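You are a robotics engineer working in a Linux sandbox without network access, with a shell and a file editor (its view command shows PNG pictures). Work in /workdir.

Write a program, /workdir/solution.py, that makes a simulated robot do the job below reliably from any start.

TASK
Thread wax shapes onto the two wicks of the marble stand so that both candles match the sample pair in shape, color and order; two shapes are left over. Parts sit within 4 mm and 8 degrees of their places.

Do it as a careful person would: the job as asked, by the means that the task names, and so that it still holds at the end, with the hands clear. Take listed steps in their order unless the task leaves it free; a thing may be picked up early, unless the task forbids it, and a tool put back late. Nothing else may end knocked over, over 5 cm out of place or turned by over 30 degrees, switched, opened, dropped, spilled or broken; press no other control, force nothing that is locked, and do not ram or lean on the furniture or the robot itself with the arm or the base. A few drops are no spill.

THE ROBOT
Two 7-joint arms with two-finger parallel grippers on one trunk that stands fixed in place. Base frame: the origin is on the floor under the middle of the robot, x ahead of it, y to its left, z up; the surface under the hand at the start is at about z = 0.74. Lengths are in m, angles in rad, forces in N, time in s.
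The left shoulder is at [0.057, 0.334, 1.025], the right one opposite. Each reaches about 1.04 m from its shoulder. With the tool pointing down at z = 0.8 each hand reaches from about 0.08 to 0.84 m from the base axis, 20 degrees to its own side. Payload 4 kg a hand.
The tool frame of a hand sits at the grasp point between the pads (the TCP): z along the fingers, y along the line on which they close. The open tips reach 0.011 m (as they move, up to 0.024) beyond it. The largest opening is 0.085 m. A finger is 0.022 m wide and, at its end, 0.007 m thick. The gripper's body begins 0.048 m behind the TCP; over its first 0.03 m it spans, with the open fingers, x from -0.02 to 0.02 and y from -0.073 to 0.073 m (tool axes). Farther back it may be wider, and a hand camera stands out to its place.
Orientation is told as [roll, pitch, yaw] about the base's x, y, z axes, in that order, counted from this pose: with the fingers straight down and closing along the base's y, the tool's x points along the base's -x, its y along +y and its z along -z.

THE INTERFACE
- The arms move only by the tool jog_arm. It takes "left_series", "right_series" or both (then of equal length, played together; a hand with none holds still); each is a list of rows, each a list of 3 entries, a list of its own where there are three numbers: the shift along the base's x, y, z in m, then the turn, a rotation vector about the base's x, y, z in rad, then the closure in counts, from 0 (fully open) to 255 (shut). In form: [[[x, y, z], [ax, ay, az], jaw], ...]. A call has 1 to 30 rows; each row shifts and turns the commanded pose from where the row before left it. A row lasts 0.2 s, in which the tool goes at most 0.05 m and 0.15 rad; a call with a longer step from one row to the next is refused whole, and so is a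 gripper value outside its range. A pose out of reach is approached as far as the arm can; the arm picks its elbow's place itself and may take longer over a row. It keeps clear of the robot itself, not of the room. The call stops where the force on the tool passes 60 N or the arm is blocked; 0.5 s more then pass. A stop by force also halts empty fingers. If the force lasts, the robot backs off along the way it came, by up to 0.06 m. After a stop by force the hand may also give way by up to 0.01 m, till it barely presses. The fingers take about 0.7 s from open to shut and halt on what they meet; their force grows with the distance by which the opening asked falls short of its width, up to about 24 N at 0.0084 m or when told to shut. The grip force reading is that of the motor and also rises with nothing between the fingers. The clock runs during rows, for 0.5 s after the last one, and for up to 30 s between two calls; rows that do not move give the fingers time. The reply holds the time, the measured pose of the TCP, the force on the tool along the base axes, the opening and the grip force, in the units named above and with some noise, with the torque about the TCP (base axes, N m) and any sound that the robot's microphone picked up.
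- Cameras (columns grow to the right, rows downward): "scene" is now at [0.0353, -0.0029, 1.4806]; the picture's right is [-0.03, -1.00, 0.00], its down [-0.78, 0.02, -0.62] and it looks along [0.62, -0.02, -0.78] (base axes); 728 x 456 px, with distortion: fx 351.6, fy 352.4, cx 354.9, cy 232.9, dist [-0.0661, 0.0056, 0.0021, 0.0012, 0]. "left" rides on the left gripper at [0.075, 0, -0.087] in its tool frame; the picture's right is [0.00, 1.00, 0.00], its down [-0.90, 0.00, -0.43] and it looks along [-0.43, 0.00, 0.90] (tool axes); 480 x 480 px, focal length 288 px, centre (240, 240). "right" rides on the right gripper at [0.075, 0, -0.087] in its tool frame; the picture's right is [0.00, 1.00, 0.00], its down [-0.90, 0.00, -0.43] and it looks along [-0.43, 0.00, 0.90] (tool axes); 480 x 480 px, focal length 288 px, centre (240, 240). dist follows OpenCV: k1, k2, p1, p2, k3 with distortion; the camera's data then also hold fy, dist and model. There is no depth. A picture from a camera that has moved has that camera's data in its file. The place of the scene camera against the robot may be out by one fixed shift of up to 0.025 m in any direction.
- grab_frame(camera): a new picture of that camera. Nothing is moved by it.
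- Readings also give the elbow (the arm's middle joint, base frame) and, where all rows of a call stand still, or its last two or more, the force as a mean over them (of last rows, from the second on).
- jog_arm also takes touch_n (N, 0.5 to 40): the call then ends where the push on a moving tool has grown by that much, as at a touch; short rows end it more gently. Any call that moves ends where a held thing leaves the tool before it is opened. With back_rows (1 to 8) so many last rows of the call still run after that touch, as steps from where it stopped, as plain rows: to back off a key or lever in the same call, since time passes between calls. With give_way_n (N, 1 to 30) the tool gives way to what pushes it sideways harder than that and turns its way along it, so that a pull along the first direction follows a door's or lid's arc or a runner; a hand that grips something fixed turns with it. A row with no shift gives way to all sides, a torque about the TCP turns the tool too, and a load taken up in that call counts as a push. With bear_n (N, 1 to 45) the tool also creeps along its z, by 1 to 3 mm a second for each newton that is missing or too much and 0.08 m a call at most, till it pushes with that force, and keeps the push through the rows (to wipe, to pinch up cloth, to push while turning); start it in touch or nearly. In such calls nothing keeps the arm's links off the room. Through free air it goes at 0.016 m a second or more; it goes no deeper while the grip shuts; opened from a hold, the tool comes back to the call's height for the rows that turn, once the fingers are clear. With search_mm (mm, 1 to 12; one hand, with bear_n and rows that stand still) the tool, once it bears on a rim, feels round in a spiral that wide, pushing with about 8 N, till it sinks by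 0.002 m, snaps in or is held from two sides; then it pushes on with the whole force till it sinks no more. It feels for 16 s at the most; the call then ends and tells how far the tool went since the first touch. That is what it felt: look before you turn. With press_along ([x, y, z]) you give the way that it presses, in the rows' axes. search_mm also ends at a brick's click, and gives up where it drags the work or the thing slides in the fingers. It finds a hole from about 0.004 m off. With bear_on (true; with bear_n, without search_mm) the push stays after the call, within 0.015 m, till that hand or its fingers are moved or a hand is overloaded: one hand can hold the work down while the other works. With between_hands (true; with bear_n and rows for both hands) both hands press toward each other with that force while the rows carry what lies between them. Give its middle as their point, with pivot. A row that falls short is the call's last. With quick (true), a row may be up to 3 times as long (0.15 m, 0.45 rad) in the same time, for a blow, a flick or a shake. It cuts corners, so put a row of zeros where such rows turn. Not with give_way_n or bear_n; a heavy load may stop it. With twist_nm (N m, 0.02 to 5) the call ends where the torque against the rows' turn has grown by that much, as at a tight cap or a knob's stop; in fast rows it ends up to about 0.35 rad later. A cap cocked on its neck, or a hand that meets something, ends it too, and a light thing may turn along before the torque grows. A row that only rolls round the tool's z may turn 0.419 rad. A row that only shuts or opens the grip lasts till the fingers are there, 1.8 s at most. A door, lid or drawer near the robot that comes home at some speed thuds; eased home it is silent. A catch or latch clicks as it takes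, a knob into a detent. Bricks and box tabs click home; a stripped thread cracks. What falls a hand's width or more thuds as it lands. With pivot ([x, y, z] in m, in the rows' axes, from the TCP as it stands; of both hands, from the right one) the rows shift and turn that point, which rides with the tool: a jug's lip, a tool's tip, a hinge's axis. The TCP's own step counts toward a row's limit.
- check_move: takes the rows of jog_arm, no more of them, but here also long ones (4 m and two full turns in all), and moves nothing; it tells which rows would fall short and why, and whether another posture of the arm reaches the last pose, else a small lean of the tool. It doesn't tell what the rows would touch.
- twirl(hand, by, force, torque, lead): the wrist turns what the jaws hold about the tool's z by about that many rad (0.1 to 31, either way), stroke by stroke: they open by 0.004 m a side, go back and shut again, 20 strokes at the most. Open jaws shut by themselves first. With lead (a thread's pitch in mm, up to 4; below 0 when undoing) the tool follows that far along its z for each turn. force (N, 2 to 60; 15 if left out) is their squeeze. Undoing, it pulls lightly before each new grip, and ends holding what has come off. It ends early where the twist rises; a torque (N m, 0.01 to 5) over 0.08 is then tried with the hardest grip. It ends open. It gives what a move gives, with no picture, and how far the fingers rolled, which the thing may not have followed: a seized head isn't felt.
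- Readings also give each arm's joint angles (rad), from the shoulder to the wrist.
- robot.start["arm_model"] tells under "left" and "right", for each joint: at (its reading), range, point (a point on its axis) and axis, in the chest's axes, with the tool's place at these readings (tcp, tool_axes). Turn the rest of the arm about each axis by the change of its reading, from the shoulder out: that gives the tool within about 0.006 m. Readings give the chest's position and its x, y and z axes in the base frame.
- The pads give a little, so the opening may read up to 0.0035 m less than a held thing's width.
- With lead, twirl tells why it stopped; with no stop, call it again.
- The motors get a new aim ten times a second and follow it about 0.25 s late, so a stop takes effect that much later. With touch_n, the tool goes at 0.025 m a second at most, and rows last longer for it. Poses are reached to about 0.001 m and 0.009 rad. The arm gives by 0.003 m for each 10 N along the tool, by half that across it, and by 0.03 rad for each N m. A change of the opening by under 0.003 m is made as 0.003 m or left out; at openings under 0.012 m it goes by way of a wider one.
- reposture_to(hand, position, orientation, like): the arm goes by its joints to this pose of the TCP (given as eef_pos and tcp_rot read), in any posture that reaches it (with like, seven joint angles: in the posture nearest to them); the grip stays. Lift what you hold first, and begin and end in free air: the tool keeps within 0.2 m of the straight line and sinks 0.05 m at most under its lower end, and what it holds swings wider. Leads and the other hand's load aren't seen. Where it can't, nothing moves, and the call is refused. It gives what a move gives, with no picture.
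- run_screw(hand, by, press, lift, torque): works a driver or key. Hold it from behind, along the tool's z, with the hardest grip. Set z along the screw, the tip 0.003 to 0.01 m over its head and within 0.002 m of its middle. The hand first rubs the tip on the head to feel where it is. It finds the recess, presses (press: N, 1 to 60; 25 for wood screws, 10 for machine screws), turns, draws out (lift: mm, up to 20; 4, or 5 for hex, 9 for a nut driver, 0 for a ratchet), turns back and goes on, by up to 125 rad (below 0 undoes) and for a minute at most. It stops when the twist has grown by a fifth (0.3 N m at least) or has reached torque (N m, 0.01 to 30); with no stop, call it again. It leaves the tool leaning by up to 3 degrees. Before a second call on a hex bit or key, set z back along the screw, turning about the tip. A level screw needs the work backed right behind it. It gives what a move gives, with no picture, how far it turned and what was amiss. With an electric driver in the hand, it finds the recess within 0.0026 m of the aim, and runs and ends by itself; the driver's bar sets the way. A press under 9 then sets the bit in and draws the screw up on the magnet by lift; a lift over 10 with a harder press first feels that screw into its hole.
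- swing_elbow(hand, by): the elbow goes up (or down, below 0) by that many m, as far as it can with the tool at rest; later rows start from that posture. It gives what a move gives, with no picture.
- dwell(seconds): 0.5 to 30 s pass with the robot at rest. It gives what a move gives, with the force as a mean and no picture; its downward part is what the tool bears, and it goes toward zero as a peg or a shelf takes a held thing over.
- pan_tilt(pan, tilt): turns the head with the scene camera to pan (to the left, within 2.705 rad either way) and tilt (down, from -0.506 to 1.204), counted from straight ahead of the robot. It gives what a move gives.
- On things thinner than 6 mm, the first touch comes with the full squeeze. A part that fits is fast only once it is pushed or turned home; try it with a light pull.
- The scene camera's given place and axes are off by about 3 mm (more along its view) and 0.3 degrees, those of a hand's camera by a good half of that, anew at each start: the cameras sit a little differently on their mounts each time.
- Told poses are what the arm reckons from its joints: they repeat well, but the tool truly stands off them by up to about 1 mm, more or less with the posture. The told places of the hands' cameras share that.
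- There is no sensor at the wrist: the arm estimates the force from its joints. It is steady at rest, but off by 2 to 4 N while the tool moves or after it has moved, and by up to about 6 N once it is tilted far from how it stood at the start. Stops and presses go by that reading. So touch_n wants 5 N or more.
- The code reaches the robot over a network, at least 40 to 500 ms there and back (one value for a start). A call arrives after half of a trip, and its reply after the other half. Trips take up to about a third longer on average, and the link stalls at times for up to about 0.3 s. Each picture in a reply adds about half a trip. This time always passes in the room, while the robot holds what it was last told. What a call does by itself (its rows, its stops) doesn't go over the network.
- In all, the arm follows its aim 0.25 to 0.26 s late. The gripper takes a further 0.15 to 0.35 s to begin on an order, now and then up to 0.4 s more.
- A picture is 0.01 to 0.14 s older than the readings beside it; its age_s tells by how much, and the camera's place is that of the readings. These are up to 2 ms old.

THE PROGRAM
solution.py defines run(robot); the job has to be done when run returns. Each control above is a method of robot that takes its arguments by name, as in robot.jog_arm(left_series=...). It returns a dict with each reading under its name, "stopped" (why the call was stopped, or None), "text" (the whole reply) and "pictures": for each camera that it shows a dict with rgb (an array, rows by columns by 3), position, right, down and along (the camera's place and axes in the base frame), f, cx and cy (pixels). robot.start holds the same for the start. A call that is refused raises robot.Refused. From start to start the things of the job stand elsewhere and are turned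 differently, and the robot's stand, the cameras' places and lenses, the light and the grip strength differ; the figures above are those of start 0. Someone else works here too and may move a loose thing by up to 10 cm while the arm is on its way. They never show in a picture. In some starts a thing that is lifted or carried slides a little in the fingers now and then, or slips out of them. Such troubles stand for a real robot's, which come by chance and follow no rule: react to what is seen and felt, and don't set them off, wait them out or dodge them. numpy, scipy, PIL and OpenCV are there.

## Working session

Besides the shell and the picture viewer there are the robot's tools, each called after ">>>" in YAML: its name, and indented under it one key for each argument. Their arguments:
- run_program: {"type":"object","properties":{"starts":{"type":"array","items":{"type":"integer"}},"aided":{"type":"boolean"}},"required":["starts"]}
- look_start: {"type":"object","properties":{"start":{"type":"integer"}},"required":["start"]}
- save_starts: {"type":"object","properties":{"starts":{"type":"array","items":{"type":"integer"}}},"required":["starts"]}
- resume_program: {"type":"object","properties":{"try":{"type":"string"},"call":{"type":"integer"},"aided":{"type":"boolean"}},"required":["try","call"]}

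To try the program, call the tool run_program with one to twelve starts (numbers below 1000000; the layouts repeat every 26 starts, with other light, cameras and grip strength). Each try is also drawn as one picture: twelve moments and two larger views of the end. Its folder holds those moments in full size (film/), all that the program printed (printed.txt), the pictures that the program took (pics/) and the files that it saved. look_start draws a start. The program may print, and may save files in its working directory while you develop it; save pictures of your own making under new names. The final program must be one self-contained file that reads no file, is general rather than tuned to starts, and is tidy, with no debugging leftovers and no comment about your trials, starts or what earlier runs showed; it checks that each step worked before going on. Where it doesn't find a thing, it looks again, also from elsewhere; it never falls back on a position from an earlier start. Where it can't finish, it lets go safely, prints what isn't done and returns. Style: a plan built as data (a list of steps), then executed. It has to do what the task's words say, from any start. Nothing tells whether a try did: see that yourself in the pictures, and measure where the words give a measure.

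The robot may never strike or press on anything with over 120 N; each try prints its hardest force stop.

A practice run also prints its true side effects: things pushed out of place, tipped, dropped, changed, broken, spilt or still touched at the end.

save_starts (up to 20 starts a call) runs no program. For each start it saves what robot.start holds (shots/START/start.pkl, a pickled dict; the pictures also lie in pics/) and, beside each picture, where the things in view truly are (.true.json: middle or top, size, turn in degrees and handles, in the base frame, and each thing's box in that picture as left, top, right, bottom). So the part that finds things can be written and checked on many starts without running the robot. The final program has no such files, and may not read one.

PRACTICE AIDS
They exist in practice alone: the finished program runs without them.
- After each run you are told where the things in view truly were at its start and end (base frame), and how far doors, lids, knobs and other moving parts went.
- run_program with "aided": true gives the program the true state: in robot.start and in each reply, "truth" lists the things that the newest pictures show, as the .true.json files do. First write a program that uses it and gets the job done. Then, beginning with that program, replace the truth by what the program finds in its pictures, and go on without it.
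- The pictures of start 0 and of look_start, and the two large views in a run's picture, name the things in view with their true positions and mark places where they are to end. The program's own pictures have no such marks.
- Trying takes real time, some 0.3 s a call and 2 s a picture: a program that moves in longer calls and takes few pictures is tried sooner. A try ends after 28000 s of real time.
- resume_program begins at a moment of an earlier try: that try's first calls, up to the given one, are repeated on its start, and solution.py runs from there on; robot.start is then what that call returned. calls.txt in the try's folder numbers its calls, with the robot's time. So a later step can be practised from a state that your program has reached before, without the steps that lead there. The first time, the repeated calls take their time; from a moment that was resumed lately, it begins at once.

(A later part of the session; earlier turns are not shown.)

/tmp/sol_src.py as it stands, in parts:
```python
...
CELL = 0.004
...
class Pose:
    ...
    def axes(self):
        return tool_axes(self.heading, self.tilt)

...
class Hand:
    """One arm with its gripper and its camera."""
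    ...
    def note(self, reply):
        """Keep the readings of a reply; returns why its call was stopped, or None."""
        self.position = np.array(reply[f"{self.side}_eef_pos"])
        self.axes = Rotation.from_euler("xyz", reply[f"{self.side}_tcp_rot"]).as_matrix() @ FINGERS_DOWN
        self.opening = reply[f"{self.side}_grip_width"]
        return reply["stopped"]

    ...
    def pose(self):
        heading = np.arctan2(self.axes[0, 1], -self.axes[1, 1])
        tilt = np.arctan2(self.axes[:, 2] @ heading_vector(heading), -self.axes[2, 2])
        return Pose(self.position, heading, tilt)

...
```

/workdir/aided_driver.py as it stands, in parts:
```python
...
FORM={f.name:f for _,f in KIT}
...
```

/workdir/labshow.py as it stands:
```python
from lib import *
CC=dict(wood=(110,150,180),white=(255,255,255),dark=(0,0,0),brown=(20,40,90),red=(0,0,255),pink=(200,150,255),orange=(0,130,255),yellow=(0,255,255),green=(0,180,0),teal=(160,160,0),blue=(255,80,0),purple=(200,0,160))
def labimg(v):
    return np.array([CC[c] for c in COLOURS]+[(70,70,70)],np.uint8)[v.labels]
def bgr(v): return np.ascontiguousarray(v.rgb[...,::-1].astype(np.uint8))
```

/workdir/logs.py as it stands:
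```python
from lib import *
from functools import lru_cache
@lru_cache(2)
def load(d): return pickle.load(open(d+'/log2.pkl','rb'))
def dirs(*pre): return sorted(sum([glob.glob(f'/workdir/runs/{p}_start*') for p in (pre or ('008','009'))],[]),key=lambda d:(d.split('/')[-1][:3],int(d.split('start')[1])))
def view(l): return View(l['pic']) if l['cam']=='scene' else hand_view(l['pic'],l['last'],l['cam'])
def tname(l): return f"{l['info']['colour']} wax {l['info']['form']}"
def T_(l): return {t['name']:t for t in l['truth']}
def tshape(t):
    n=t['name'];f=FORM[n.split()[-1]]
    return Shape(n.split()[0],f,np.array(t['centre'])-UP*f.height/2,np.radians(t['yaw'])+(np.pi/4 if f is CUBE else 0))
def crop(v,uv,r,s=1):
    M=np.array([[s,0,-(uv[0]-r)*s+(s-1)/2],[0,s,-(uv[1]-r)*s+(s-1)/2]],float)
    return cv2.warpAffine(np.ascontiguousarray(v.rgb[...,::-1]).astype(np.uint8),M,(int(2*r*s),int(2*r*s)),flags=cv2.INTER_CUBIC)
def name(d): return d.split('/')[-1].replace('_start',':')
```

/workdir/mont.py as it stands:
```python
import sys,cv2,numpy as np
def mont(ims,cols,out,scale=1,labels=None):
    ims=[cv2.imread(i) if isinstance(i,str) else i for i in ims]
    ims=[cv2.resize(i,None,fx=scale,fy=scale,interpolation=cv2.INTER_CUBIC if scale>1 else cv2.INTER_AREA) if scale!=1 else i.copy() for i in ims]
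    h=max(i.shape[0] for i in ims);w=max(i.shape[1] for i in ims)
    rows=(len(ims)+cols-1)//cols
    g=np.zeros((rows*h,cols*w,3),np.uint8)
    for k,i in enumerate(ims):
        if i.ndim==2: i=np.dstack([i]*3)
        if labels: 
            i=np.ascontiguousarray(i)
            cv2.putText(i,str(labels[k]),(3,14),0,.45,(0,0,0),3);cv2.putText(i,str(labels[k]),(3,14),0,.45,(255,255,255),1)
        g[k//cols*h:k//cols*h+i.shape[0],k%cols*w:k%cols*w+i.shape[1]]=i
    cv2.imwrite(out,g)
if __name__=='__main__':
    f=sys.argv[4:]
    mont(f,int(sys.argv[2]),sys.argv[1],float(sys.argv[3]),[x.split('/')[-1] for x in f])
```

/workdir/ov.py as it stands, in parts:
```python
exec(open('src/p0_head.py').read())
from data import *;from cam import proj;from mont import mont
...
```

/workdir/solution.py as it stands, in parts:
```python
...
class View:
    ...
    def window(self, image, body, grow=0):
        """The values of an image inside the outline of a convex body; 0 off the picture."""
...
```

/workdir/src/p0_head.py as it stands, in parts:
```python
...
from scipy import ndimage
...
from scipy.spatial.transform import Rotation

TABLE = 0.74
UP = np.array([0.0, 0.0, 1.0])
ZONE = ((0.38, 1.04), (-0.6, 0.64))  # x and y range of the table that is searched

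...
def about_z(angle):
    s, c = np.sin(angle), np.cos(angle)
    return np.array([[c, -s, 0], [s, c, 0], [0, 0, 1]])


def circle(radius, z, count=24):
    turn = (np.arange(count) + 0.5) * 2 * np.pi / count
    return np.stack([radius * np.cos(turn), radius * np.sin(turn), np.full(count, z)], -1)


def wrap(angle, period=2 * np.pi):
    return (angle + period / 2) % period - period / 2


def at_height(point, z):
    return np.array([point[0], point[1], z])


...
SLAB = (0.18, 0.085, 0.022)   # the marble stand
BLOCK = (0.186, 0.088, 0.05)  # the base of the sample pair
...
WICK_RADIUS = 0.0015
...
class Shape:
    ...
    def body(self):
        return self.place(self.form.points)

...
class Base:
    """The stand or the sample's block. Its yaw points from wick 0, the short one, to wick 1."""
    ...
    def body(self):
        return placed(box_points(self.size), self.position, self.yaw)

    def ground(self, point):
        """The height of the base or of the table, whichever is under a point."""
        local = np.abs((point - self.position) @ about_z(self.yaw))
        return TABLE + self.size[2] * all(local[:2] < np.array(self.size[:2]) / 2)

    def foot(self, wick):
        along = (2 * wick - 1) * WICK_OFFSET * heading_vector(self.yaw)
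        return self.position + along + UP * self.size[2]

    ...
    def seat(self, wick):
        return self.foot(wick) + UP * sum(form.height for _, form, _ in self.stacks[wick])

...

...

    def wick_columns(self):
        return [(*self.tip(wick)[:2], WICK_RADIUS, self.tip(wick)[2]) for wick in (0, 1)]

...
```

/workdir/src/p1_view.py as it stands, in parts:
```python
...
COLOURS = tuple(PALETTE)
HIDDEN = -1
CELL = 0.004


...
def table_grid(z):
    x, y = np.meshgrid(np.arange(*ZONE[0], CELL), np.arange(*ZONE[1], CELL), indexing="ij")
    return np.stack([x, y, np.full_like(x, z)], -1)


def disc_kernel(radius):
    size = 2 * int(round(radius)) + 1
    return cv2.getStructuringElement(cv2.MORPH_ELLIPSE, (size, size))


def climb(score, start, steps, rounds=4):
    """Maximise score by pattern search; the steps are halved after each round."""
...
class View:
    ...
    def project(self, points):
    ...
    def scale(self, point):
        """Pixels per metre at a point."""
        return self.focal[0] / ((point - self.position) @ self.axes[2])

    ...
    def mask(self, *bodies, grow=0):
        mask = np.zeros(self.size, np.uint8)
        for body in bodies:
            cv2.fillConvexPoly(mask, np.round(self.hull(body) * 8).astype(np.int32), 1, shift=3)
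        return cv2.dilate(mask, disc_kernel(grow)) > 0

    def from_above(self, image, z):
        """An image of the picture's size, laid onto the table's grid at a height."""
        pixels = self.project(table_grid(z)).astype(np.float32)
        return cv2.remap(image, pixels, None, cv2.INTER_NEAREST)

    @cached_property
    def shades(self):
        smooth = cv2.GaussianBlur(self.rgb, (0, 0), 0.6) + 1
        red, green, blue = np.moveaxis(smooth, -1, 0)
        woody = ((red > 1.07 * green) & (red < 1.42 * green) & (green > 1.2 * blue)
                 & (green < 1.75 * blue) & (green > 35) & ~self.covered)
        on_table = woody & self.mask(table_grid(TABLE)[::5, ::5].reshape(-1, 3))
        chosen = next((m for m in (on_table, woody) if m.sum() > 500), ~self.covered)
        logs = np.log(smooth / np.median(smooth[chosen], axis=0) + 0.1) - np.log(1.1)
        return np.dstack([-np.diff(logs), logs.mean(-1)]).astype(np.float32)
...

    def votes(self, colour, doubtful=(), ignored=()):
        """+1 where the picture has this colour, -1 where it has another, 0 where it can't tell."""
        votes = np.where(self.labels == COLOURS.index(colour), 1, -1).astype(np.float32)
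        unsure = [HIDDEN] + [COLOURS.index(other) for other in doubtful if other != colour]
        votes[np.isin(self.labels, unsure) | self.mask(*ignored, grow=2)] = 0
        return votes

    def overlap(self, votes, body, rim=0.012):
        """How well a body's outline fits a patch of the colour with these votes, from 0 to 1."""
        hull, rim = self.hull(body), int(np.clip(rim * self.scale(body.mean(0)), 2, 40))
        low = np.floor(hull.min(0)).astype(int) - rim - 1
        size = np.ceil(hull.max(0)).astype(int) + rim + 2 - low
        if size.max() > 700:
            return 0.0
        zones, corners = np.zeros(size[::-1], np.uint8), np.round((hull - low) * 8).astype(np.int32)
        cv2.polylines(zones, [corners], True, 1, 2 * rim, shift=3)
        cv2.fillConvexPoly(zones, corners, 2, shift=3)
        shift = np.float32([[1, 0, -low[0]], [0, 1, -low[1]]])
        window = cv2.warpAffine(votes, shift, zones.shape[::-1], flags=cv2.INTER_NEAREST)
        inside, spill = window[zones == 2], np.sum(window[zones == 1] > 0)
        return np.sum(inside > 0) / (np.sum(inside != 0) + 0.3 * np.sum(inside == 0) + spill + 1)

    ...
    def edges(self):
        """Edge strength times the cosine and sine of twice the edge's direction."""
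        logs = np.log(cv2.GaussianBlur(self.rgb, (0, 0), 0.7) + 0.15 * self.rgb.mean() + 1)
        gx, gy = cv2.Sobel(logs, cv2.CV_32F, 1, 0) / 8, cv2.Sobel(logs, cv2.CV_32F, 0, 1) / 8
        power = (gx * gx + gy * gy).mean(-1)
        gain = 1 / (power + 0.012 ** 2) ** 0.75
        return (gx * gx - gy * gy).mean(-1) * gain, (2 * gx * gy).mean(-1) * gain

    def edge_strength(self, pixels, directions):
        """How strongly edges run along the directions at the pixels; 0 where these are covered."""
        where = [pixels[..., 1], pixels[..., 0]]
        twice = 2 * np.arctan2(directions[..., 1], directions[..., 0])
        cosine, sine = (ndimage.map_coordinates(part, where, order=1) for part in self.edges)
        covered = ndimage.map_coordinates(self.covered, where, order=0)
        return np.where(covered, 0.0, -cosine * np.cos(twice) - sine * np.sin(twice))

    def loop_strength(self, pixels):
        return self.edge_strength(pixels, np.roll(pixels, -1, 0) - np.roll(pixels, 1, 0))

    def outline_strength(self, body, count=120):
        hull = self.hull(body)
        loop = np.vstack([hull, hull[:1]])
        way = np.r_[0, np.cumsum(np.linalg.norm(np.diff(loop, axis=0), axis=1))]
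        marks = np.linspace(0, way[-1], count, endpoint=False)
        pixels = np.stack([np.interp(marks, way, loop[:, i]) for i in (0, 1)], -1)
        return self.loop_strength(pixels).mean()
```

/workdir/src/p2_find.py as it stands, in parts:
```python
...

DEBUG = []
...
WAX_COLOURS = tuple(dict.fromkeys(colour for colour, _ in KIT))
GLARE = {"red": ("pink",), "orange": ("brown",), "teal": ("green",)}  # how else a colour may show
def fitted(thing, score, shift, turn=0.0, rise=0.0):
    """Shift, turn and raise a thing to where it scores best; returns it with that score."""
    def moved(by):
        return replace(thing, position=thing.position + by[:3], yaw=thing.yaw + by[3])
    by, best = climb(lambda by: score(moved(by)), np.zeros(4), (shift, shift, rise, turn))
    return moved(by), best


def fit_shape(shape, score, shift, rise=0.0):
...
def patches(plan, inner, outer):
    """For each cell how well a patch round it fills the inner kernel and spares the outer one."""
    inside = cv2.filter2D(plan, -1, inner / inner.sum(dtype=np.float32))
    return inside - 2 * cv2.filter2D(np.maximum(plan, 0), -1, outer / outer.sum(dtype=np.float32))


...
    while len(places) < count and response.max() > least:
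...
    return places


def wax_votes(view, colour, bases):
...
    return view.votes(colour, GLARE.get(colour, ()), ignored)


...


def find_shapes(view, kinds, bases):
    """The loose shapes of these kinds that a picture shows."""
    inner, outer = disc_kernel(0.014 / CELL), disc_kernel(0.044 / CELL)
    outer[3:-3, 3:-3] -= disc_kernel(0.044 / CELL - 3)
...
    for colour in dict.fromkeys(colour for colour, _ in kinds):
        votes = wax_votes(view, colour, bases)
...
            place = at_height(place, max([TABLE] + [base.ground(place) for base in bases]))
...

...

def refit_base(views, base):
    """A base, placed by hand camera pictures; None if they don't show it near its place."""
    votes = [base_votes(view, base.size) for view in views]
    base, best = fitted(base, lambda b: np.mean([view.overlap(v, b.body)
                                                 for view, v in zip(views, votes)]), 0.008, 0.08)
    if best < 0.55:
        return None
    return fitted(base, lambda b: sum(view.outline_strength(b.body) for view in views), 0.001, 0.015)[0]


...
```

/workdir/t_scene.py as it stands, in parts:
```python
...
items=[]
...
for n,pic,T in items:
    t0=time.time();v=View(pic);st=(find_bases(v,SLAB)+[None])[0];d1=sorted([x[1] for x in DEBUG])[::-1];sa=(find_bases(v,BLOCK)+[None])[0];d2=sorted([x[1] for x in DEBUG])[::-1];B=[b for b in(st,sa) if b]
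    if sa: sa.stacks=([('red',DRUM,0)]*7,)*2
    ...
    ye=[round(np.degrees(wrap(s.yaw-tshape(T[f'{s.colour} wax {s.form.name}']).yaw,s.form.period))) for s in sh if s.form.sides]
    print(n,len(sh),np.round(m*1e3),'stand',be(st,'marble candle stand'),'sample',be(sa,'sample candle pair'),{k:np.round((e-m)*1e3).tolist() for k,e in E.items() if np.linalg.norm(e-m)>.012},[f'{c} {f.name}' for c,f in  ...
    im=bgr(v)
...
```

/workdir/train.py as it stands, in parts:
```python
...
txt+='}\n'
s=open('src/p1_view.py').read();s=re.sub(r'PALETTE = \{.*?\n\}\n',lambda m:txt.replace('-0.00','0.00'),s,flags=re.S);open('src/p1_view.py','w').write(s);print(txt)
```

View /workdir/v/a.png

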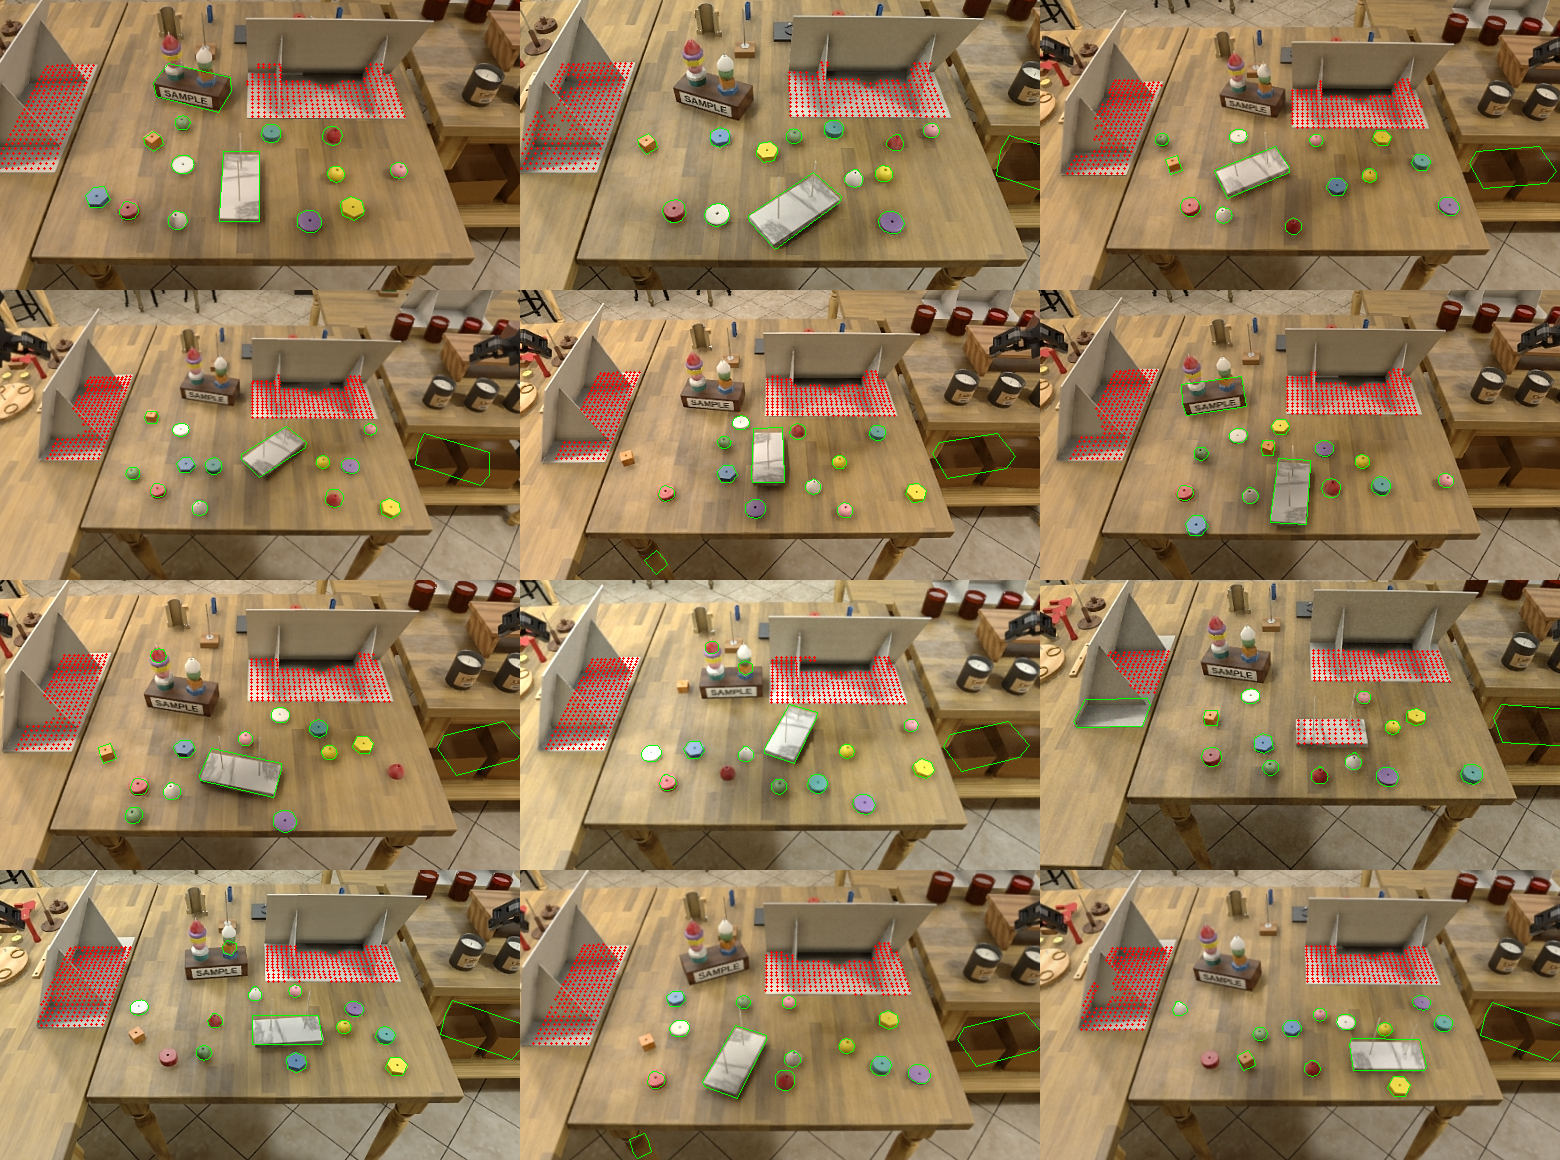

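```bash
cd /workdir && python - <<'E'
s=open('src/p2_find.py').read()
a=s.index('def peaks');b=s.index('def refit_base')
s=s[:a]+'''def peaks(response, count, least, width):
    """The places before the robot, 3 cm apart or more, where a response is greatest."""
    grid, places = table_grid(TABLE), []
    response = np.where(np.abs(grid[..., 1]) < width, response, -np.inf)
    while len(places) < count and response.max() > least:
        places.append(grid.reshape(-1, 3)[response.argmax()])
        response[np.linalg.norm(grid - places[-1], axis=-1) < 0.03] = -np.inf
    return places


def wax_votes(view, colour, bases):
    ignored = [base.candle(wick) for base in bases for wick in (0, 1) if base.stacks[wick]]
    ignored += [base.body for base in bases if colour == "white" or base.size == BLOCK]
    return view.votes(colour, GLARE.get(colour, ()), ignored)


def likeness(view, votes, body):
    """How well a body matches a picture in colour and in its edges."""
    return view.overlap(votes, body) + EDGE_WEIGHT * view.outline_strength(body)


def find_shapes(view, kinds, bases):
    """The loose shapes of these kinds that a picture shows."""
    inner, outer = disc_kernel(0.014 / CELL), disc_kernel(0.044 / CELL)
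    outer[3:-3, 3:-3] -= disc_kernel(0.044 / CELL - 3)
    places, fits = [], {}
    for colour in dict.fromkeys(colour for colour, _ in kinds):
        votes = wax_votes(view, colour, bases)
        for place in peaks(patches(view.from_above(votes, TABLE + 0.016), inner, outer), 3, 0.0, 0.54):
            place = at_height(place, max([TABLE] + [base.ground(place) for base in bases]))
            places.append(place)
            column = next(i for i, other in enumerate(places) if np.linalg.norm(other - place) < 0.025)
            for row, (kind_colour, form) in enumerate(kinds):
                if kind_colour == colour:
                    fits[row, column] = fit_shape(Shape(colour, form, place),
                                                  lambda s: likeness(view, votes, s.body), 0.004)
    scores = np.zeros((len(kinds), len(places)))
    for key, (shape, score) in fits.items():
        scores[key] = max(0, score - 0.55)
    return [fits[key][0] for key in zip(*linear_sum_assignment(scores, maximize=True)) if scores[key]]


def base_votes(view, size):
    if size == SLAB:
        return view.votes("white", WAX_COLOURS)
    return view.votes("brown", WAX_COLOURS + ("dark",))


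def find_bases(view, size):
    """What may be the stand or the sample's block, likeliest first; a yaw may be half a turn off."""
    votes = base_votes(view, size)
    plan = view.from_above(votes, TABLE + 0.7 * size[2])
    cells = np.moveaxis(np.mgrid[-32:33, -32:33], 0, -1) * CELL
    yaws, responses = np.radians(np.arange(0, 180, 10)), []
    for yaw in yaws:
        beyond = (np.abs(cells @ about_z(yaw)[:2, :2]) - np.array(size[:2]) / 2).max(-1)
        responses.append(patches(plan, beyond < 0, (beyond > 0.008) & (beyond < 0.024)))

    def score(base):
        return likeness(view, votes, base.body)
    fits = [fitted(max((Base(size, place, yaw) for yaw in yaws), key=score), score, 0.008, 0.1)
            for place in peaks(np.max(responses, axis=0), 5, -0.4, 0.42)]
    DEBUG[:] = [(b.position[:2].round(2).tolist(), round(float(s), 2)) for b, s in fits]
    return [base for base, best in sorted(fits, key=lambda fit: -fit[1]) if best > 0.6]


'''+s[b:]
s=s.replace('WAX_COLOURS = tuple','DEBUG = []\nEDGE_WEIGHT = 0.1\nWAX_COLOURS = tuple')
open('src/p2_find.py','w').write(s)
s=open('src/p0_head.py').read()
s=s.replace("from scipy.spatial","from scipy.optimize import linear_sum_assignment\nfrom scipy.spatial").replace("ZONE = ((0.34, 1.06), (-0.6, 0.64))","ZONE = ((0.38, 1.04), (-0.6, 0.64))")
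s=s.replace('''    def wick_columns(self):''','''    def candle(self, wick):
        """A body round all that is on a wick."""
        return np.vstack([circle(0.028, 0) + end for end in (self.foot(wick), self.seat(wick))])

    def wick_columns(self):''')
open('src/p0_head.py','w').write(s)
s=open('t_scene.py').read()
s=s.replace("st=find_base(v,SLAB);sa=find_base(v,BLOCK);","st=(find_bases(v,SLAB)+[None])[0];d1=sorted([x[1] for x in DEBUG])[::-1];sa=(find_bases(v,BLOCK)+[None])[0];d2=sorted([x[1] for x in DEBUG])[::-1];").replace("ye,len(D),","ye,d1,d2,")
open('t_scene.py','w').write(s)
E
python t_scene.py
```

```text
008:2 12 [0. 3.] stand ([6.0, -1.0], 0) sample ([-3.0, -3.0], -1) {} [] [2, 3, -4] [0.96, 0.96, 0.96, 0.84, 0.81] [0.75, 0.75, 0.75, 0.75, 0.75] 2.3
008:21 12 [-1. -7.] stand ([3.0, -3.0], 0) sample ([-4.0, -4.0], -1) {} [] [3, -15, -7] [0.91, 0.91, 0.91, 0.83, 0.82] [0.75, 0.75, 0.75, 0.65, 0.61] 2.1
009:0 12 [-12. -11.] stand ([3.0, -1.0], 0) sample ([-3.0, -5.0], -2) {} [] [4, -23, 10] [0.91, 0.91, 0.91, 0.85, 0.83] [0.73, 0.73, 0.73, 0.73, 0.72] 2.1
009:1 12 [ 3. -8.] stand ([4.0, -0.0], 1) sample ([2.0, -2.0], -2) {} [] [-3, -2, 8] [0.87, 0.87, 0.86, 0.85, 0.84] [0.65, 0.65, 0.65, 0.65, 0.22] 2.1
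009:3 12 [ 2. 11.] stand ([15.0, 0.0], 1) sample ([-4.0, -2.0], 2) {'orange cube': [-250.0, -723.0]} [] [0, -8, -2] [0.92, 0.92, 0.92, 0.89, 0.84] [0.66, 0.66, 0.66, 0.66, 0.25] 2.1
009:4 12 [5. 6.] stand ([10.0, -1.0], 0) sample ([-1.0, -1.0], 0) {} [] [7, 17, 24] [0.94, 0.94, 0.94, 0.86, 0.85] [0.65, 0.65, 0.65, 0.03, 0.02] 2.1
009:5 12 [1. 0.] stand ([11.0, -0.0], -1) sample ([-0.0, -2.0], 0) {} [] [-2, 9, 4] [0.89, 0.89, 0.88, 0.87, 0.86] [0.7, 0.7, 0.7, 0.26, 0.01] 2.1
009:7 12 [ 6. -4.] stand ([3.0, -1.0], 1) sample ([-1.0, -4.0], 0) {'orange cube': [-495.0, -603.0]} [] [-1, -14, 25] [0.91, 0.91, 0.91, 0.87, 0.85] [0.66, 0.66, 0.66, 0.66, 0.66] 2.2
009:8 11 [-13. -13.] stand ([-1.0, -1.0], 0) sample ([-2.0, -5.0], -1) {} ['red drum'] [-4, -10, 15] [0.85, 0.85, 0.85, 0.85, 0.84] [0.62, 0.62, 0.62, 0.61, 0.1] 2.1
009:9 11 [ 4. -0.] stand ([9.0, -0.0], -4) sample ([-3.0, -2.0], 0) {'orange cube': [-272.0, -92.0]} ['red drum'] [11, -4, -7] [0.87, 0.87, 0.86, 0.83, 0.77] [0.62, 0.62, 0.62, 0.62, 0.62] 2.1
009:10 12 [-11.   6.] stand ([4.0, -1.0], 1) sample ([2.0, -2.0], -2) {'orange cube': [-62.0, -787.0]} [] [3, -26, -30] [0.93, 0.93, 0.93, 0.85, 0.83] [0.63, 0.63, 0.63, 0.63, 0.18] 2.1
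009:11 11 [-5. -4.] stand ([6.0, 1.0], 1) sample ([0.0, -3.0], -1) {} ['red drum'] [4, -1, -6] [0.87, 0.85, 0.85, 0.74, 0.74] [0.64, 0.64, 0.64, 0.64, 0.03] 2.3
009:12 12 [ 5. -5.] stand ([2.0, 1.0], -3) sample ([-4.0, -4.0], 0) {} [] [2, 14, -3] [0.87, 0.87, 0.87, 0.86, 0.85] [0.63, 0.63, 0.63, 0.63, 0.18] 2.0
009:13 12 [-12.   9.] stand ([174.0, 121.0], -84) sample None {'red drum': [501.0, 94.0], 'red cone': [-57.0, 632.0]} [] [-11, 2, -2] [0.88, 0.86, 0.86, 0.86, 0.85] [0.56, 0.56, 0.56, 0.03, 0.01] 2.0
007:1 11 [ 2. -7.] stand ([2.0, -3.0], -1) sample ([-1.0, -4.0], -2) {} ['red drum'] [0, 0, 14] [0.91, 0.91, 0.9, 0.84, 0.83] [0.64, 0.64, 0.64, 0.63, 0.01] 2.3
007:11 12 [-7. -5.] stand ([8.0, -0.0], 4) sample ([3.0, -3.0], 0) {} [] [-3, -14, 1] [0.84, 0.84, 0.84, 0.84, 0.71] [0.64, 0.64, 0.63, 0.02, 0.02] 2.2
007:13 12 [-11.   8.] stand ([172.0, 120.0], -85) sample None {'red drum': [500.0, 96.0]} [] [-11, 3, -18] [0.88, 0.85, 0.85, 0.85, 0.85] [0.56, 0.56, 0.56, 0.56, 0.01] 2.0
007:14 12 [  6. -12.] stand ([1.0, -0.0], 2) sample ([-1.0, -1.0], 1) {} [] [-1, 1, 0] [0.91, 0.91, 0.91, 0.82, 0.81] [0.68, 0.68, 0.67, 0.03, 0.01] 2.0
007:17 12 [  4. -13.] stand ([3.0, -1.0], 3) sample ([1.0, 1.0], 0) {} [] [-2, -7, 0] [0.9, 0.9, 0.9, 0.83, 0.83] [0.71, 0.71, 0.71, 0.71, 0.71] 2.1
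007:2 12 [-1.  2.] stand ([8.0, -1.0], 0) sample ([-5.0, -4.0], -1) {} [] [0, 8, -8] [0.94, 0.94, 0.94, 0.82, 0.82] [0.74, 0.74, 0.74, 0.74, 0.74] 2.1
007:20 12 [ -4. -16.] stand ([-3.0, 2.0], 1) sample ([-2.0, -3.0], -2) {} [] [-11, -15, -2] [0.86, 0.86, 0.79, 0.77, 0.76] [0.68, 0.68, 0.68, 0.68, 0.58] 2.1
007:22 12 [-0. 10.] stand ([9.0, 1.0], 0) sample ([-2.0, -1.0], 0) {} [] [-4, -2, 8] [0.94, 0.94, 0.94, 0.83, 0.82] [0.67, 0.67, 0.67, 0.67, 0.67] 2.2
007:5 11 [2. 0.] stand ([2.0, 1.0], 0) sample ([0.0, -1.0], -1) {} ['red drum'] [-2, 1, 0] [0.93, 0.93, 0.93, 0.86, 0.83] [0.67, 0.67, 0.67, 0.01, 0.01] 2.3
007:6 12 [ 2. -8.] stand ([1.0, 0.0], -2) sample ([0.0, -3.0], 1) {} [] [-4, -24, -4] [0.9, 0.9, 0.9, 0.86, 0.84] [0.63, 0.63, 0.63, 0.63, 0.05] 2.2
007:7 11 [ 7. -5.] stand ([2.0, 0.0], 1) sample ([-1.0, -4.0], -1) {'orange cube': [-497.0, -607.0]} ['red drum'] [3, -6, 37] [0.91, 0.91, 0.87, 0.86, 0.84] [0.65, 0.65, 0.55, 0.55, 0.54] 2.1
```

```bash
cd /workdir && python - <<'E'
s=open('src/p1_view.py').read()
a=s.index('    def votes(');b=s.index('    def overlap')
s=s[:a]+'''    def votes(self, colour, doubtful=(), ignored=()):
        """For each pixel whether it has this colour, is wood, is foreign to both, or can't tell."""
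        votes = np.select([self.labels == COLOURS.index(colour), self.labels == COLOURS.index("wood"),
                           np.isin(self.labels, [HIDDEN] + [COLOURS.index(c) for c in doubtful])],
                          [MATCH, WOOD, UNSURE], FOREIGN)
        return np.where(self.mask(*ignored, grow=2), UNSURE, votes).astype(np.float32)

'''+s[b:]
s=s.replace("HIDDEN = -1\n","HIDDEN = -1\nMATCH, UNSURE, WOOD, FOREIGN = 1, 0, -1, -2\n")
s=s.replace('''    def overlap(self, votes, body, rim=0.012):
        """How well a body's outline fits a patch of the colour with these votes, from 0 to 1."""
        hull, rim = self.hull(body), int(np.clip(rim * self.scale(body.mean(0)), 2, 40))
''','''    def zones(self, image, body):
        """The values of an image inside a body's outline and in a rim round it; 0 off the picture."""
        hull = self.hull(body)
        rim = int(np.clip(0.2 * np.ptp(hull, axis=0).min(), 2, 25))
''').replace("            return 0.0\n        zones,","            return np.zeros(1), np.zeros(1)\n        zones,")
a=s.index('        window = cv2.warpAffine(votes');b=s.index('    @cached_property\n    def edges')
s=s[:a]+'''        window = cv2.warpAffine(image, shift, zones.shape[::-1], flags=cv2.INTER_NEAREST)
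        return window[zones == 2], window[zones == 1]

    def overlap(self, votes, body):
        """How well a body's outline fits a lone patch of the colour with these votes, 0 to 1."""
        inside, rim = self.zones(votes, body)
        spill = 1.5 * np.sum(rim == MATCH) + 0.2 * np.sum(rim == FOREIGN)
        return np.sum(inside == MATCH) / (inside.size - 0.7 * np.sum(inside == UNSURE) + spill + 1)

'''+s[b:]
open('src/p1_view.py','w').write(s)
s=open('src/p2_find.py').read()
s=s.replace("inside = cv2.filter2D(plan, -1, inner","inside = cv2.filter2D(np.sign(plan), -1, inner").replace('WAX_COLOURS + ("dark",))','WAX_COLOURS + ("dark", "white"))').replace('WAX_COLOURS + ("dark", "white"))','WAX_COLOURS + ("dark",))')
open('src/p2_find.py','w').write(s)
E
python - <<'E'
from samples import *
# radial edge profiles round the bore, and across the wick
from collections import defaultdict
P=defaultdict(list);W=[]
rs=np.arange(.001,.0056,.00025)
for d in dirs()[:8]:
    log,_=load(d)
    for l in log:
        if l['tag'] not in('gripped','wick'): continue
        t=T_(l).get(tname(l))
        if not t or t['tilt']>0 or abs(l['last'][l['cam']+'_eef_pos'][0]-t['centre'][0])>.02 or l['last'][l['cam']+'_grasp_force']<5: continue
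        v=view(l);s=tshape(t)
        s,sc=fitted(s,lambda s:v.outline_strength(s.body),.001,.03 if s.form.sides else 0,.002)
        P['z',s.form.name].append(np.r_[(s.position-tshape(t).position)[2]*1e3,sc])
        P[l['tag'],s.form.name].append([v.loop_strength(v.project(s.place(circle(r,s.form.height,32)))).mean() for r in rs])
print(rs*1e3)
np.set_printoptions(precision=1)
for k in sorted(P): print(k,len(P[k]),np.mean(P[k],0),np.std(P[k],0) if k[0]=='z' else '')
E
```

```text
[1.   1.25 1.5  1.75 2.   2.25 2.5  2.75 3.   3.25 3.5  3.75 4.   4.25 4.5  4.75 5.   5.25 5.5 ]
('gripped', 'ball') 13 [0.2 0.3 0.4 0.5 0.5 0.5 0.4 0.2 0.1 0.1 0.2 0.2 0.2 0.1 0.  0.  0.  0.  0. ] 
('gripped', 'cone') 15 [0.4 0.5 0.6 0.6 0.6 0.5 0.3 0.2 0.2 0.2 0.2 0.2 0.2 0.1 0.  0.  0.  0.  0.1] 
('gripped', 'cube') 8 [0.1 0.2 0.2 0.3 0.3 0.3 0.3 0.2 0.2 0.2 0.2 0.2 0.2 0.1 0.1 0.1 0.1 0.  0. ] 
('gripped', 'disc') 16 [ 0.3  0.5  0.7  0.8  0.7  0.6  0.5  0.3  0.1  0.1  0.2  0.2  0.2  0.1  0.1  0.  -0.  -0.  -0. ] 
('gripped', 'drum') 8 [ 0.3  0.4  0.5  0.6  0.6  0.5  0.4  0.3  0.2  0.2  0.2  0.2  0.2  0.1  0.1  0.   0.  -0.  -0. ] 
('gripped', 'hexagon') 16 [0.3 0.5 0.6 0.6 0.6 0.6 0.5 0.3 0.3 0.2 0.2 0.2 0.1 0.1 0.1 0.1 0.1 0.1 0. ] 
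('wick', 'ball') 14 [0.1 0.1 0.2 0.2 0.3 0.3 0.2 0.2 0.1 0.1 0.2 0.3 0.2 0.2 0.1 0.  0.  0.  0. ] 
('wick', 'cone') 21 [0.1 0.1 0.2 0.3 0.3 0.4 0.3 0.2 0.2 0.2 0.2 0.2 0.2 0.1 0.1 0.  0.  0.  0. ] 
('wick', 'cube') 11 [0.  0.  0.  0.1 0.1 0.1 0.2 0.2 0.2 0.2 0.1 0.1 0.1 0.1 0.1 0.1 0.1 0.1 0.1] 
('wick', 'disc') 23 [0.1 0.1 0.2 0.2 0.3 0.3 0.3 0.2 0.1 0.1 0.2 0.2 0.2 0.2 0.1 0.  0.  0.  0. ] 
('wick', 'drum') 12 [0.1 0.1 0.2 0.3 0.4 0.4 0.4 0.3 0.2 0.2 0.2 0.3 0.2 0.2 0.1 0.  0.  0.  0. ] 
('wick', 'hexagon') 18 [0.1 0.1 0.2 0.3 0.3 0.3 0.3 0.2 0.2 0.2 0.2 0.2 0.1 0.1 0.1 0.1 0.1 0.1 0. ] 
('z', 'ball') 27 [-0.1  0.2] [2.3 0.1]
('z', 'cone') 36 [1.9 0.2] [3.  0.1]
('z', 'cube') 19 [-1.1  0.2] [1.9 0.1]
('z', 'disc') 39 [0.2 0.3] [1.2 0.1]
('z', 'drum') 20 [-0.7  0.3] [2.1 0. ]
('z', 'hexagon') 34 [-1.6  0.3] [1.4 0.1]
```

```bash
cd /workdir && cat >> src/p2_find.py <<'E'


# ---------------------------------------------------------------- measuring from close by

def bore_darkness(view, shape):
    """How much darker than round it the picture is where a shape's bore would open, 0 to 1."""
    top = shape.form.height
    brightness = view.rgb.max(-1)
    bore, around = (np.median(ndimage.map_coordinates(brightness, view.project(shape.place(ring)).T[::-1]))
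                    for ring in (circle(0.001, top), circle(0.0055, top)))
    return 1 - bore / (around + 1)


def bore_strength(view, shape):
    """How well the edges of a held shape's bore, seen from above, lie on edges of the picture."""
    height, sunk = shape.form.height, COUNTERSINK - BORE
    rim, mouth, end = (view.project(shape.place(circle(radius, z))) for radius, z in
                       ((COUNTERSINK, height), (BORE, height - sunk), (BORE, sunk)))

    def within(loop, other):
        radius = np.linalg.norm(other - other.mean(0), axis=1).mean()
        return np.clip(radius + 1 - np.linalg.norm(loop - other.mean(0), axis=1), 0, 1)
    opening = np.r_[view.loop_strength(end) * within(end, mouth),
                    view.loop_strength(mouth) * within(mouth, end)]
    seen = within(end, mouth).sum() + within(mouth, end).sum()
    return view.loop_strength(rim).mean() + opening.sum() / max(seen, len(end))


def fit_held(view, shape, pose):
    """Where a shape sits between the fingers; it can slide, and lean about their closing line."""
    def moved(by):
        return replace(shape, position=shape.position + by[:3], yaw=shape.yaw + by[3],
                       lean=shape.lean + by[4] * pose.axes[:, 1])

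    def score(by):
        return 3 * view.outline_strength(moved(by).body) + bore_strength(view, moved(by))
    steps = (0.001, 0.001, 0.002, 0.03 * bool(shape.form.sides), 0.04)
    starts = [(0, 0, -0.003 * bool(lean), 0, lean) for lean in (0, -0.1, 0.1)]
    by, best = max((climb(score, start, steps) for start in starts), key=lambda fit: fit[1])
    return moved(by), best


def wick_profile(view, wick, low, high, offsets):
    """How strongly a wick's two sides show, for offsets of it across the line of sight."""
    across = np.cross(UP, wick - view.position)
    across /= np.linalg.norm(across)
    line = np.linspace(at_height(wick, low), at_height(wick, high), 30)
    sides = [view.project(line + (offsets[:, None, None] + side) * across)
             for side in (-WICK_RADIUS, WICK_RADIUS)]
    strengths = [view.edge_strength(pixels, np.gradient(pixels, axis=1)) for pixels in sides]
    return across, np.mean(strengths, axis=(0, 2))


def measure_wick(views, stand, wick):
    """Where a wick's tip is, from two pictures taken from its sides; None if they don't show it."""
    tip, offsets = stand.tip(wick), np.linspace(-0.008, 0.008, 161)
    low = max(stand.seat(wick)[2] + 0.002, tip[2] - 0.09)
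    directions, profiles = zip(*(wick_profile(view, tip, low, tip[2] - 0.003, offsets) for view in views))
    DEBUG[:] = profiles
    if min(map(max, profiles)) < 0.03:
        return None
    return tip + np.linalg.lstsq(directions, offsets[np.argmax(profiles, axis=1)], rcond=None)[0]
E
sed -i 's/^BORE_RADII.*/BORE, COUNTERSINK = 0.0023, 0.0038  # radii/' src/p0_head.py
cat > t_held.py <<'E'
from samples import *
import time
rows=[]
for d in dirs(*sys.argv[1:]):
    log,_=load(d)
    for l in log:
        if l['tag'] not in('gripped','wick','over'): continue
        t=T_(l).get(tname(l));c=l['cam']
        if not t or l['last'][c+'_grasp_force']<5: continue
        v=view(l);s=tshape(t);H=Hand.__new__(Hand);H.side=c;H.note(l['last']);pose=H.pose
        if l['tag']=='gripped':
            g,sc=fit_shape(s,lambda s:v.outline_strength(s.body)*3+bore_darkness(v,s),.001,.002)
            loc=(g.position-pose.position)@about_z(pose.heading);ly=g.yaw-pose.heading;ref=(s.position-pose.position)@about_z(pose.heading)
            e0=(g.position-s.position)@about_z(pose.heading)
            continue
        g=Shape(s.colour,s.form,pose.position+about_z(pose.heading)@loc,pose.heading+ly)
        t0=time.time();f,sc=fit_held(v,g,pose)
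        est=(f.position-g.position)@about_z(pose.heading);tru=(s.position-pose.position)@about_z(pose.heading)-ref
        rows.append((name(d),l['n'],s.form.name,s.colour,est*1e3,tru*1e3,np.degrees(f.lean@pose.axes[:,1]),t['tilt'],np.degrees(wrap(f.yaw-s.yaw,s.form.period)) if s.form.sides else 0,sc,time.time()-t0))
np.set_printoptions(precision=1)
for f in FORM:
    R=[r for r in rows if r[2]==f and r[7]==0]
    print(f,len(R),'est sd',np.std([r[4] for r in R],0),'mean',np.mean([r[4] for r in R],0),'lean sd %.1f max %.1f'%(np.std([r[6] for r in R]),np.abs([r[6] for r in R]).max()),'yaw %.1f'%np.abs([r[8] for r in R]).max(),'score min %.2f med %.2f'%(min(r[9] for r in R),np.median([r[9] for r in R])),'t %.2f'%np.mean([r[10] for r in R]))
for r in rows:
    if r[7]>=3 or abs(r[6])>3.5 or np.abs(r[4]).max()>3: print(*r[:6],'lean %.1f'%r[6],r[7],'yaw %.1f sc %.2f'%r[8:10])
E
time python t_held.py
```

```text
drum 36 est sd [0.3 0.5 1.2] mean [ 0.2 -0.2 -0. ] lean sd 0.6 max 1.7 yaw 0.0 score min 1.21 med 1.47 t 0.33
disc 57 est sd [0.3 0.3 0.7] mean [ 0.1 -0.1 -0.8] lean sd 1.2 max 2.6 yaw 0.0 score min 0.96 med 1.34 t 0.31
hexagon 49 est sd [0.3 0.4 0.7] mean [-0.   0.1 -1. ] lean sd 1.0 max 2.3 yaw 1.4 score min 1.02 med 1.32 t 0.37
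cube 28 est sd [0.5 0.3 1.2] mean [-0.3 -0.1 -0.8] lean sd 1.4 max 4.3 yaw 0.9 score min 1.00 med 1.22 t 0.36
ball 36 est sd [0.5 0.4 1.9] mean [ 0.3 -0.2  0. ] lean sd 0.5 max 1.4 yaw 0.0 score min 1.11 med 1.42 t 0.32
cone 50 est sd [0.3 0.3 1.8] mean [ 0.1  0.  -0.9] lean sd 0.8 max 3.2 yaw 0.0 score min 0.79 med 1.28 t 0.28
008:2 143 ball pink [ 1.2 -0.1  3.8] [ 0.5 -0.7  0.7] lean -0.3 0 yaw 0.0 sc 1.20
008:2 145 ball pink [1.2 0.  3.5] [ 0.8 -0.1 -0.2] lean 0.0 0 yaw 0.0 sc 1.29
008:2 148 ball pink [1.3 0.1 3.8] [ 1.  -0.2  0.2] lean 1.1 0 yaw 0.0 sc 1.32
008:21 30 hexagon blue [-1.5 -3.8  2.2] [-7.4 -0.4 -1.3] lean -15.8 1 yaw 23.0 sc 0.18
008:21 33 hexagon blue [-0.7 -1.5 -8.2] [-7.1 -0.1 -0.9] lean -9.7 2 yaw 27.6 sc 0.14
008:21 83 cube orange [-0.5 -0.1 -3.5] [-0.5  0.2  0. ] lean 0.3 0 yaw 0.2 sc 1.00
008:21 85 cube orange [-0.2 -0.3 -3.2] [-0.3 -0.1 -0.2] lean 0.0 0 yaw 0.3 sc 1.01
009:0 92 cube orange [-1.3  0.1 -2. ] [0.6 0.5 0.1] lean -4.3 0 yaw 0.8 sc 1.40
009:0 100 cube orange [-1.7 -0.1 -2.8] [-0.1  0.4 -0.3] lean -4.0 1 yaw -0.1 sc 1.38
009:0 127 disc white [ 0.2 -0.5  0.8] [ 0.2 -0.6 -0.2] lean 4.0 1 yaw 0.0 sc 1.11
009:1 33 hexagon blue [ 0.3 -0.3 -2.5] [ 0.1  0.6 -1. ] lean 1.7 3 yaw 0.2 sc 1.35
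009:1 35 hexagon blue [ 0.5 -0.2 -2. ] [ 0.5  0.5 -0.9] lean 1.4 3 yaw -0.7 sc 1.29
009:1 41 hexagon blue [ 0.3 -0.3 -2.2] [ 0.1 -0.2 -1.3] lean 1.4 3 yaw -0.2 sc 1.30
009:3 192 ball green [-0.7 -0.4 -1.5] [-1.1 -0.   0.7] lean 1.4 3 yaw 0.0 sc 1.28
009:3 222 hexagon yellow [ 0.1  0.4 -2.8] [ 0.8  0.1 -1.4] lean -0.3 4 yaw 0.2 sc 1.01
009:3 225 hexagon yellow [ 0.1  0.5 -2.2] [ 0.8 -0.  -1.3] lean -2.0 4 yaw -0.3 sc 1.03
009:3 273 disc purple [-0.6  0.2 -3. ] [ 0.2 -0.2 -1.1] lean -2.6 0 yaw 0.0 sc 1.12
009:3 299 cone red [ 0.1 -0.3 -3. ] [-0.6  0.4  0.8] lean -0.3 0 yaw 0.0 sc 1.36
009:4 30 hexagon blue [ 0.1 -0.1 -3.2] [-0.8 -0.1 -1.7] lean 1.1 4 yaw -0.1 sc 1.38
009:4 32 hexagon blue [-0.1 -0.  -3. ] [-0.3 -0.3 -1. ] lean 1.4 4 yaw 0.0 sc 1.36
009:4 38 hexagon blue [ 0.5  0.  -2.5] [ 0.4  0.6 -1.8] lean 1.4 4 yaw -0.8 sc 1.34
009:4 92 cube orange [-1.2  0.1 -3. ] [-0.5  0.4 -0.5] lean -3.4 1 yaw -0.1 sc 1.53
009:5 217 cone white [-0.4 -0.3  4.8] [ 0.1 -0.8 -0.6] lean 0.0 0 yaw 0.0 sc 1.23
009:5 222 cone white [-0.5 -0.4  4. ] [-0.6 -0.8  0. ] lean -3.2 0 yaw 0.0 sc 1.12
009:5 278 cone red [ 1.3  0.3 -3. ] [ 0.1  0.1 -3.4] lean -1.1 1 yaw 0.0 sc 1.69
009:5 284 cone red [ 1.5  0.1 -3.2] [ 0.9 -0.5 -2.7] lean -0.9 1 yaw 0.0 sc 1.60
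009:9 255 cone red [ 0.2  0.1 -3. ] [0.3 0.4 0.3] lean 0.6 0 yaw 0.0 sc 1.28
009:10 242 hexagon yellow [ 0.3  0.5 -3.5] [ 0.   0.2 -2.8] lean 1.7 3 yaw -0.5 sc 1.45
009:11 31 hexagon blue [-0.2 -0.3 -4.2] [-0.4  0.9 -1.7] lean -0.6 2 yaw -0.2 sc 1.28
009:11 33 hexagon blue [-0.5 -0.  -8. ] [-0.2  0.7 -4.7] lean -0.9 4 yaw -1.2 sc 1.33
009:11 39 hexagon blue [ 0.  -0.2 -7. ] [ 0.8 -0.2 -4.4] lean -0.6 4 yaw -0.5 sc 1.37
009:11 86 cube orange [-0.3 -0.4 -3.8] [-0.1 -0.1 -1.9] lean 1.4 4 yaw -1.1 sc 1.12
009:11 88 cube orange [-0.4 -0.1 -3. ] [-0.8 -0.3 -1.5] lean 2.0 4 yaw -0.7 sc 1.13
009:11 94 cube orange [-0.9  0.2 -7. ] [-0.3 -0.6 -2.9] lean 1.1 8 yaw 0.4 sc 1.02
009:11 177 ball green [ 0.8 -0.6  3.2] [-0.1  0.   0.6] lean 0.3 0 yaw 0.0 sc 1.52
009:11 180 ball green [ 0.8 -0.7  3.5] [-0.1 -0.   0.5] lean 1.4 0 yaw 0.0 sc 1.56
009:11 201 hexagon yellow [-0.5 -0.3 -3. ] [-0.5 -0.7 -0.6] lean 0.0 2 yaw 0.0 sc 1.50
009:11 223 cone white [ 0.7 -0.3  4. ] [-0.3  0.5  0.4] lean -0.3 0 yaw 0.0 sc 1.12
009:11 225 cone white [ 0.8 -0.2  4. ] [0.3 0.1 0.6] lean -0.3 0 yaw 0.0 sc 1.03
009:11 228 cone white [ 0.8 -0.4  3.5] [0.4 0.1 0.6] lean -0.3 0 yaw 0.0 sc 0.99
009:12 178 ball green [ 0.2  0.2 -3. ] [-0.4  0.9  0.1] lean 0.3 0 yaw 0.0 sc 1.41
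009:12 180 ball green [ 0.2  0.2 -3.2] [ 0.1  0.5 -0.5] lean 0.6 0 yaw 0.0 sc 1.24
009:12 186 ball green [ 0.3  0.2 -3.5] [0.6 0.8 0.3] lean 0.3 0 yaw 0.0 sc 1.14
009:13 308 disc purple [-0.5 -0.6 -7.5] [-0.1 -0.1 -6.2] lean 1.4 2 yaw 0.0 sc 1.36
real	6m51.176s
user	6m49.029s
sys	0m1.149s
```

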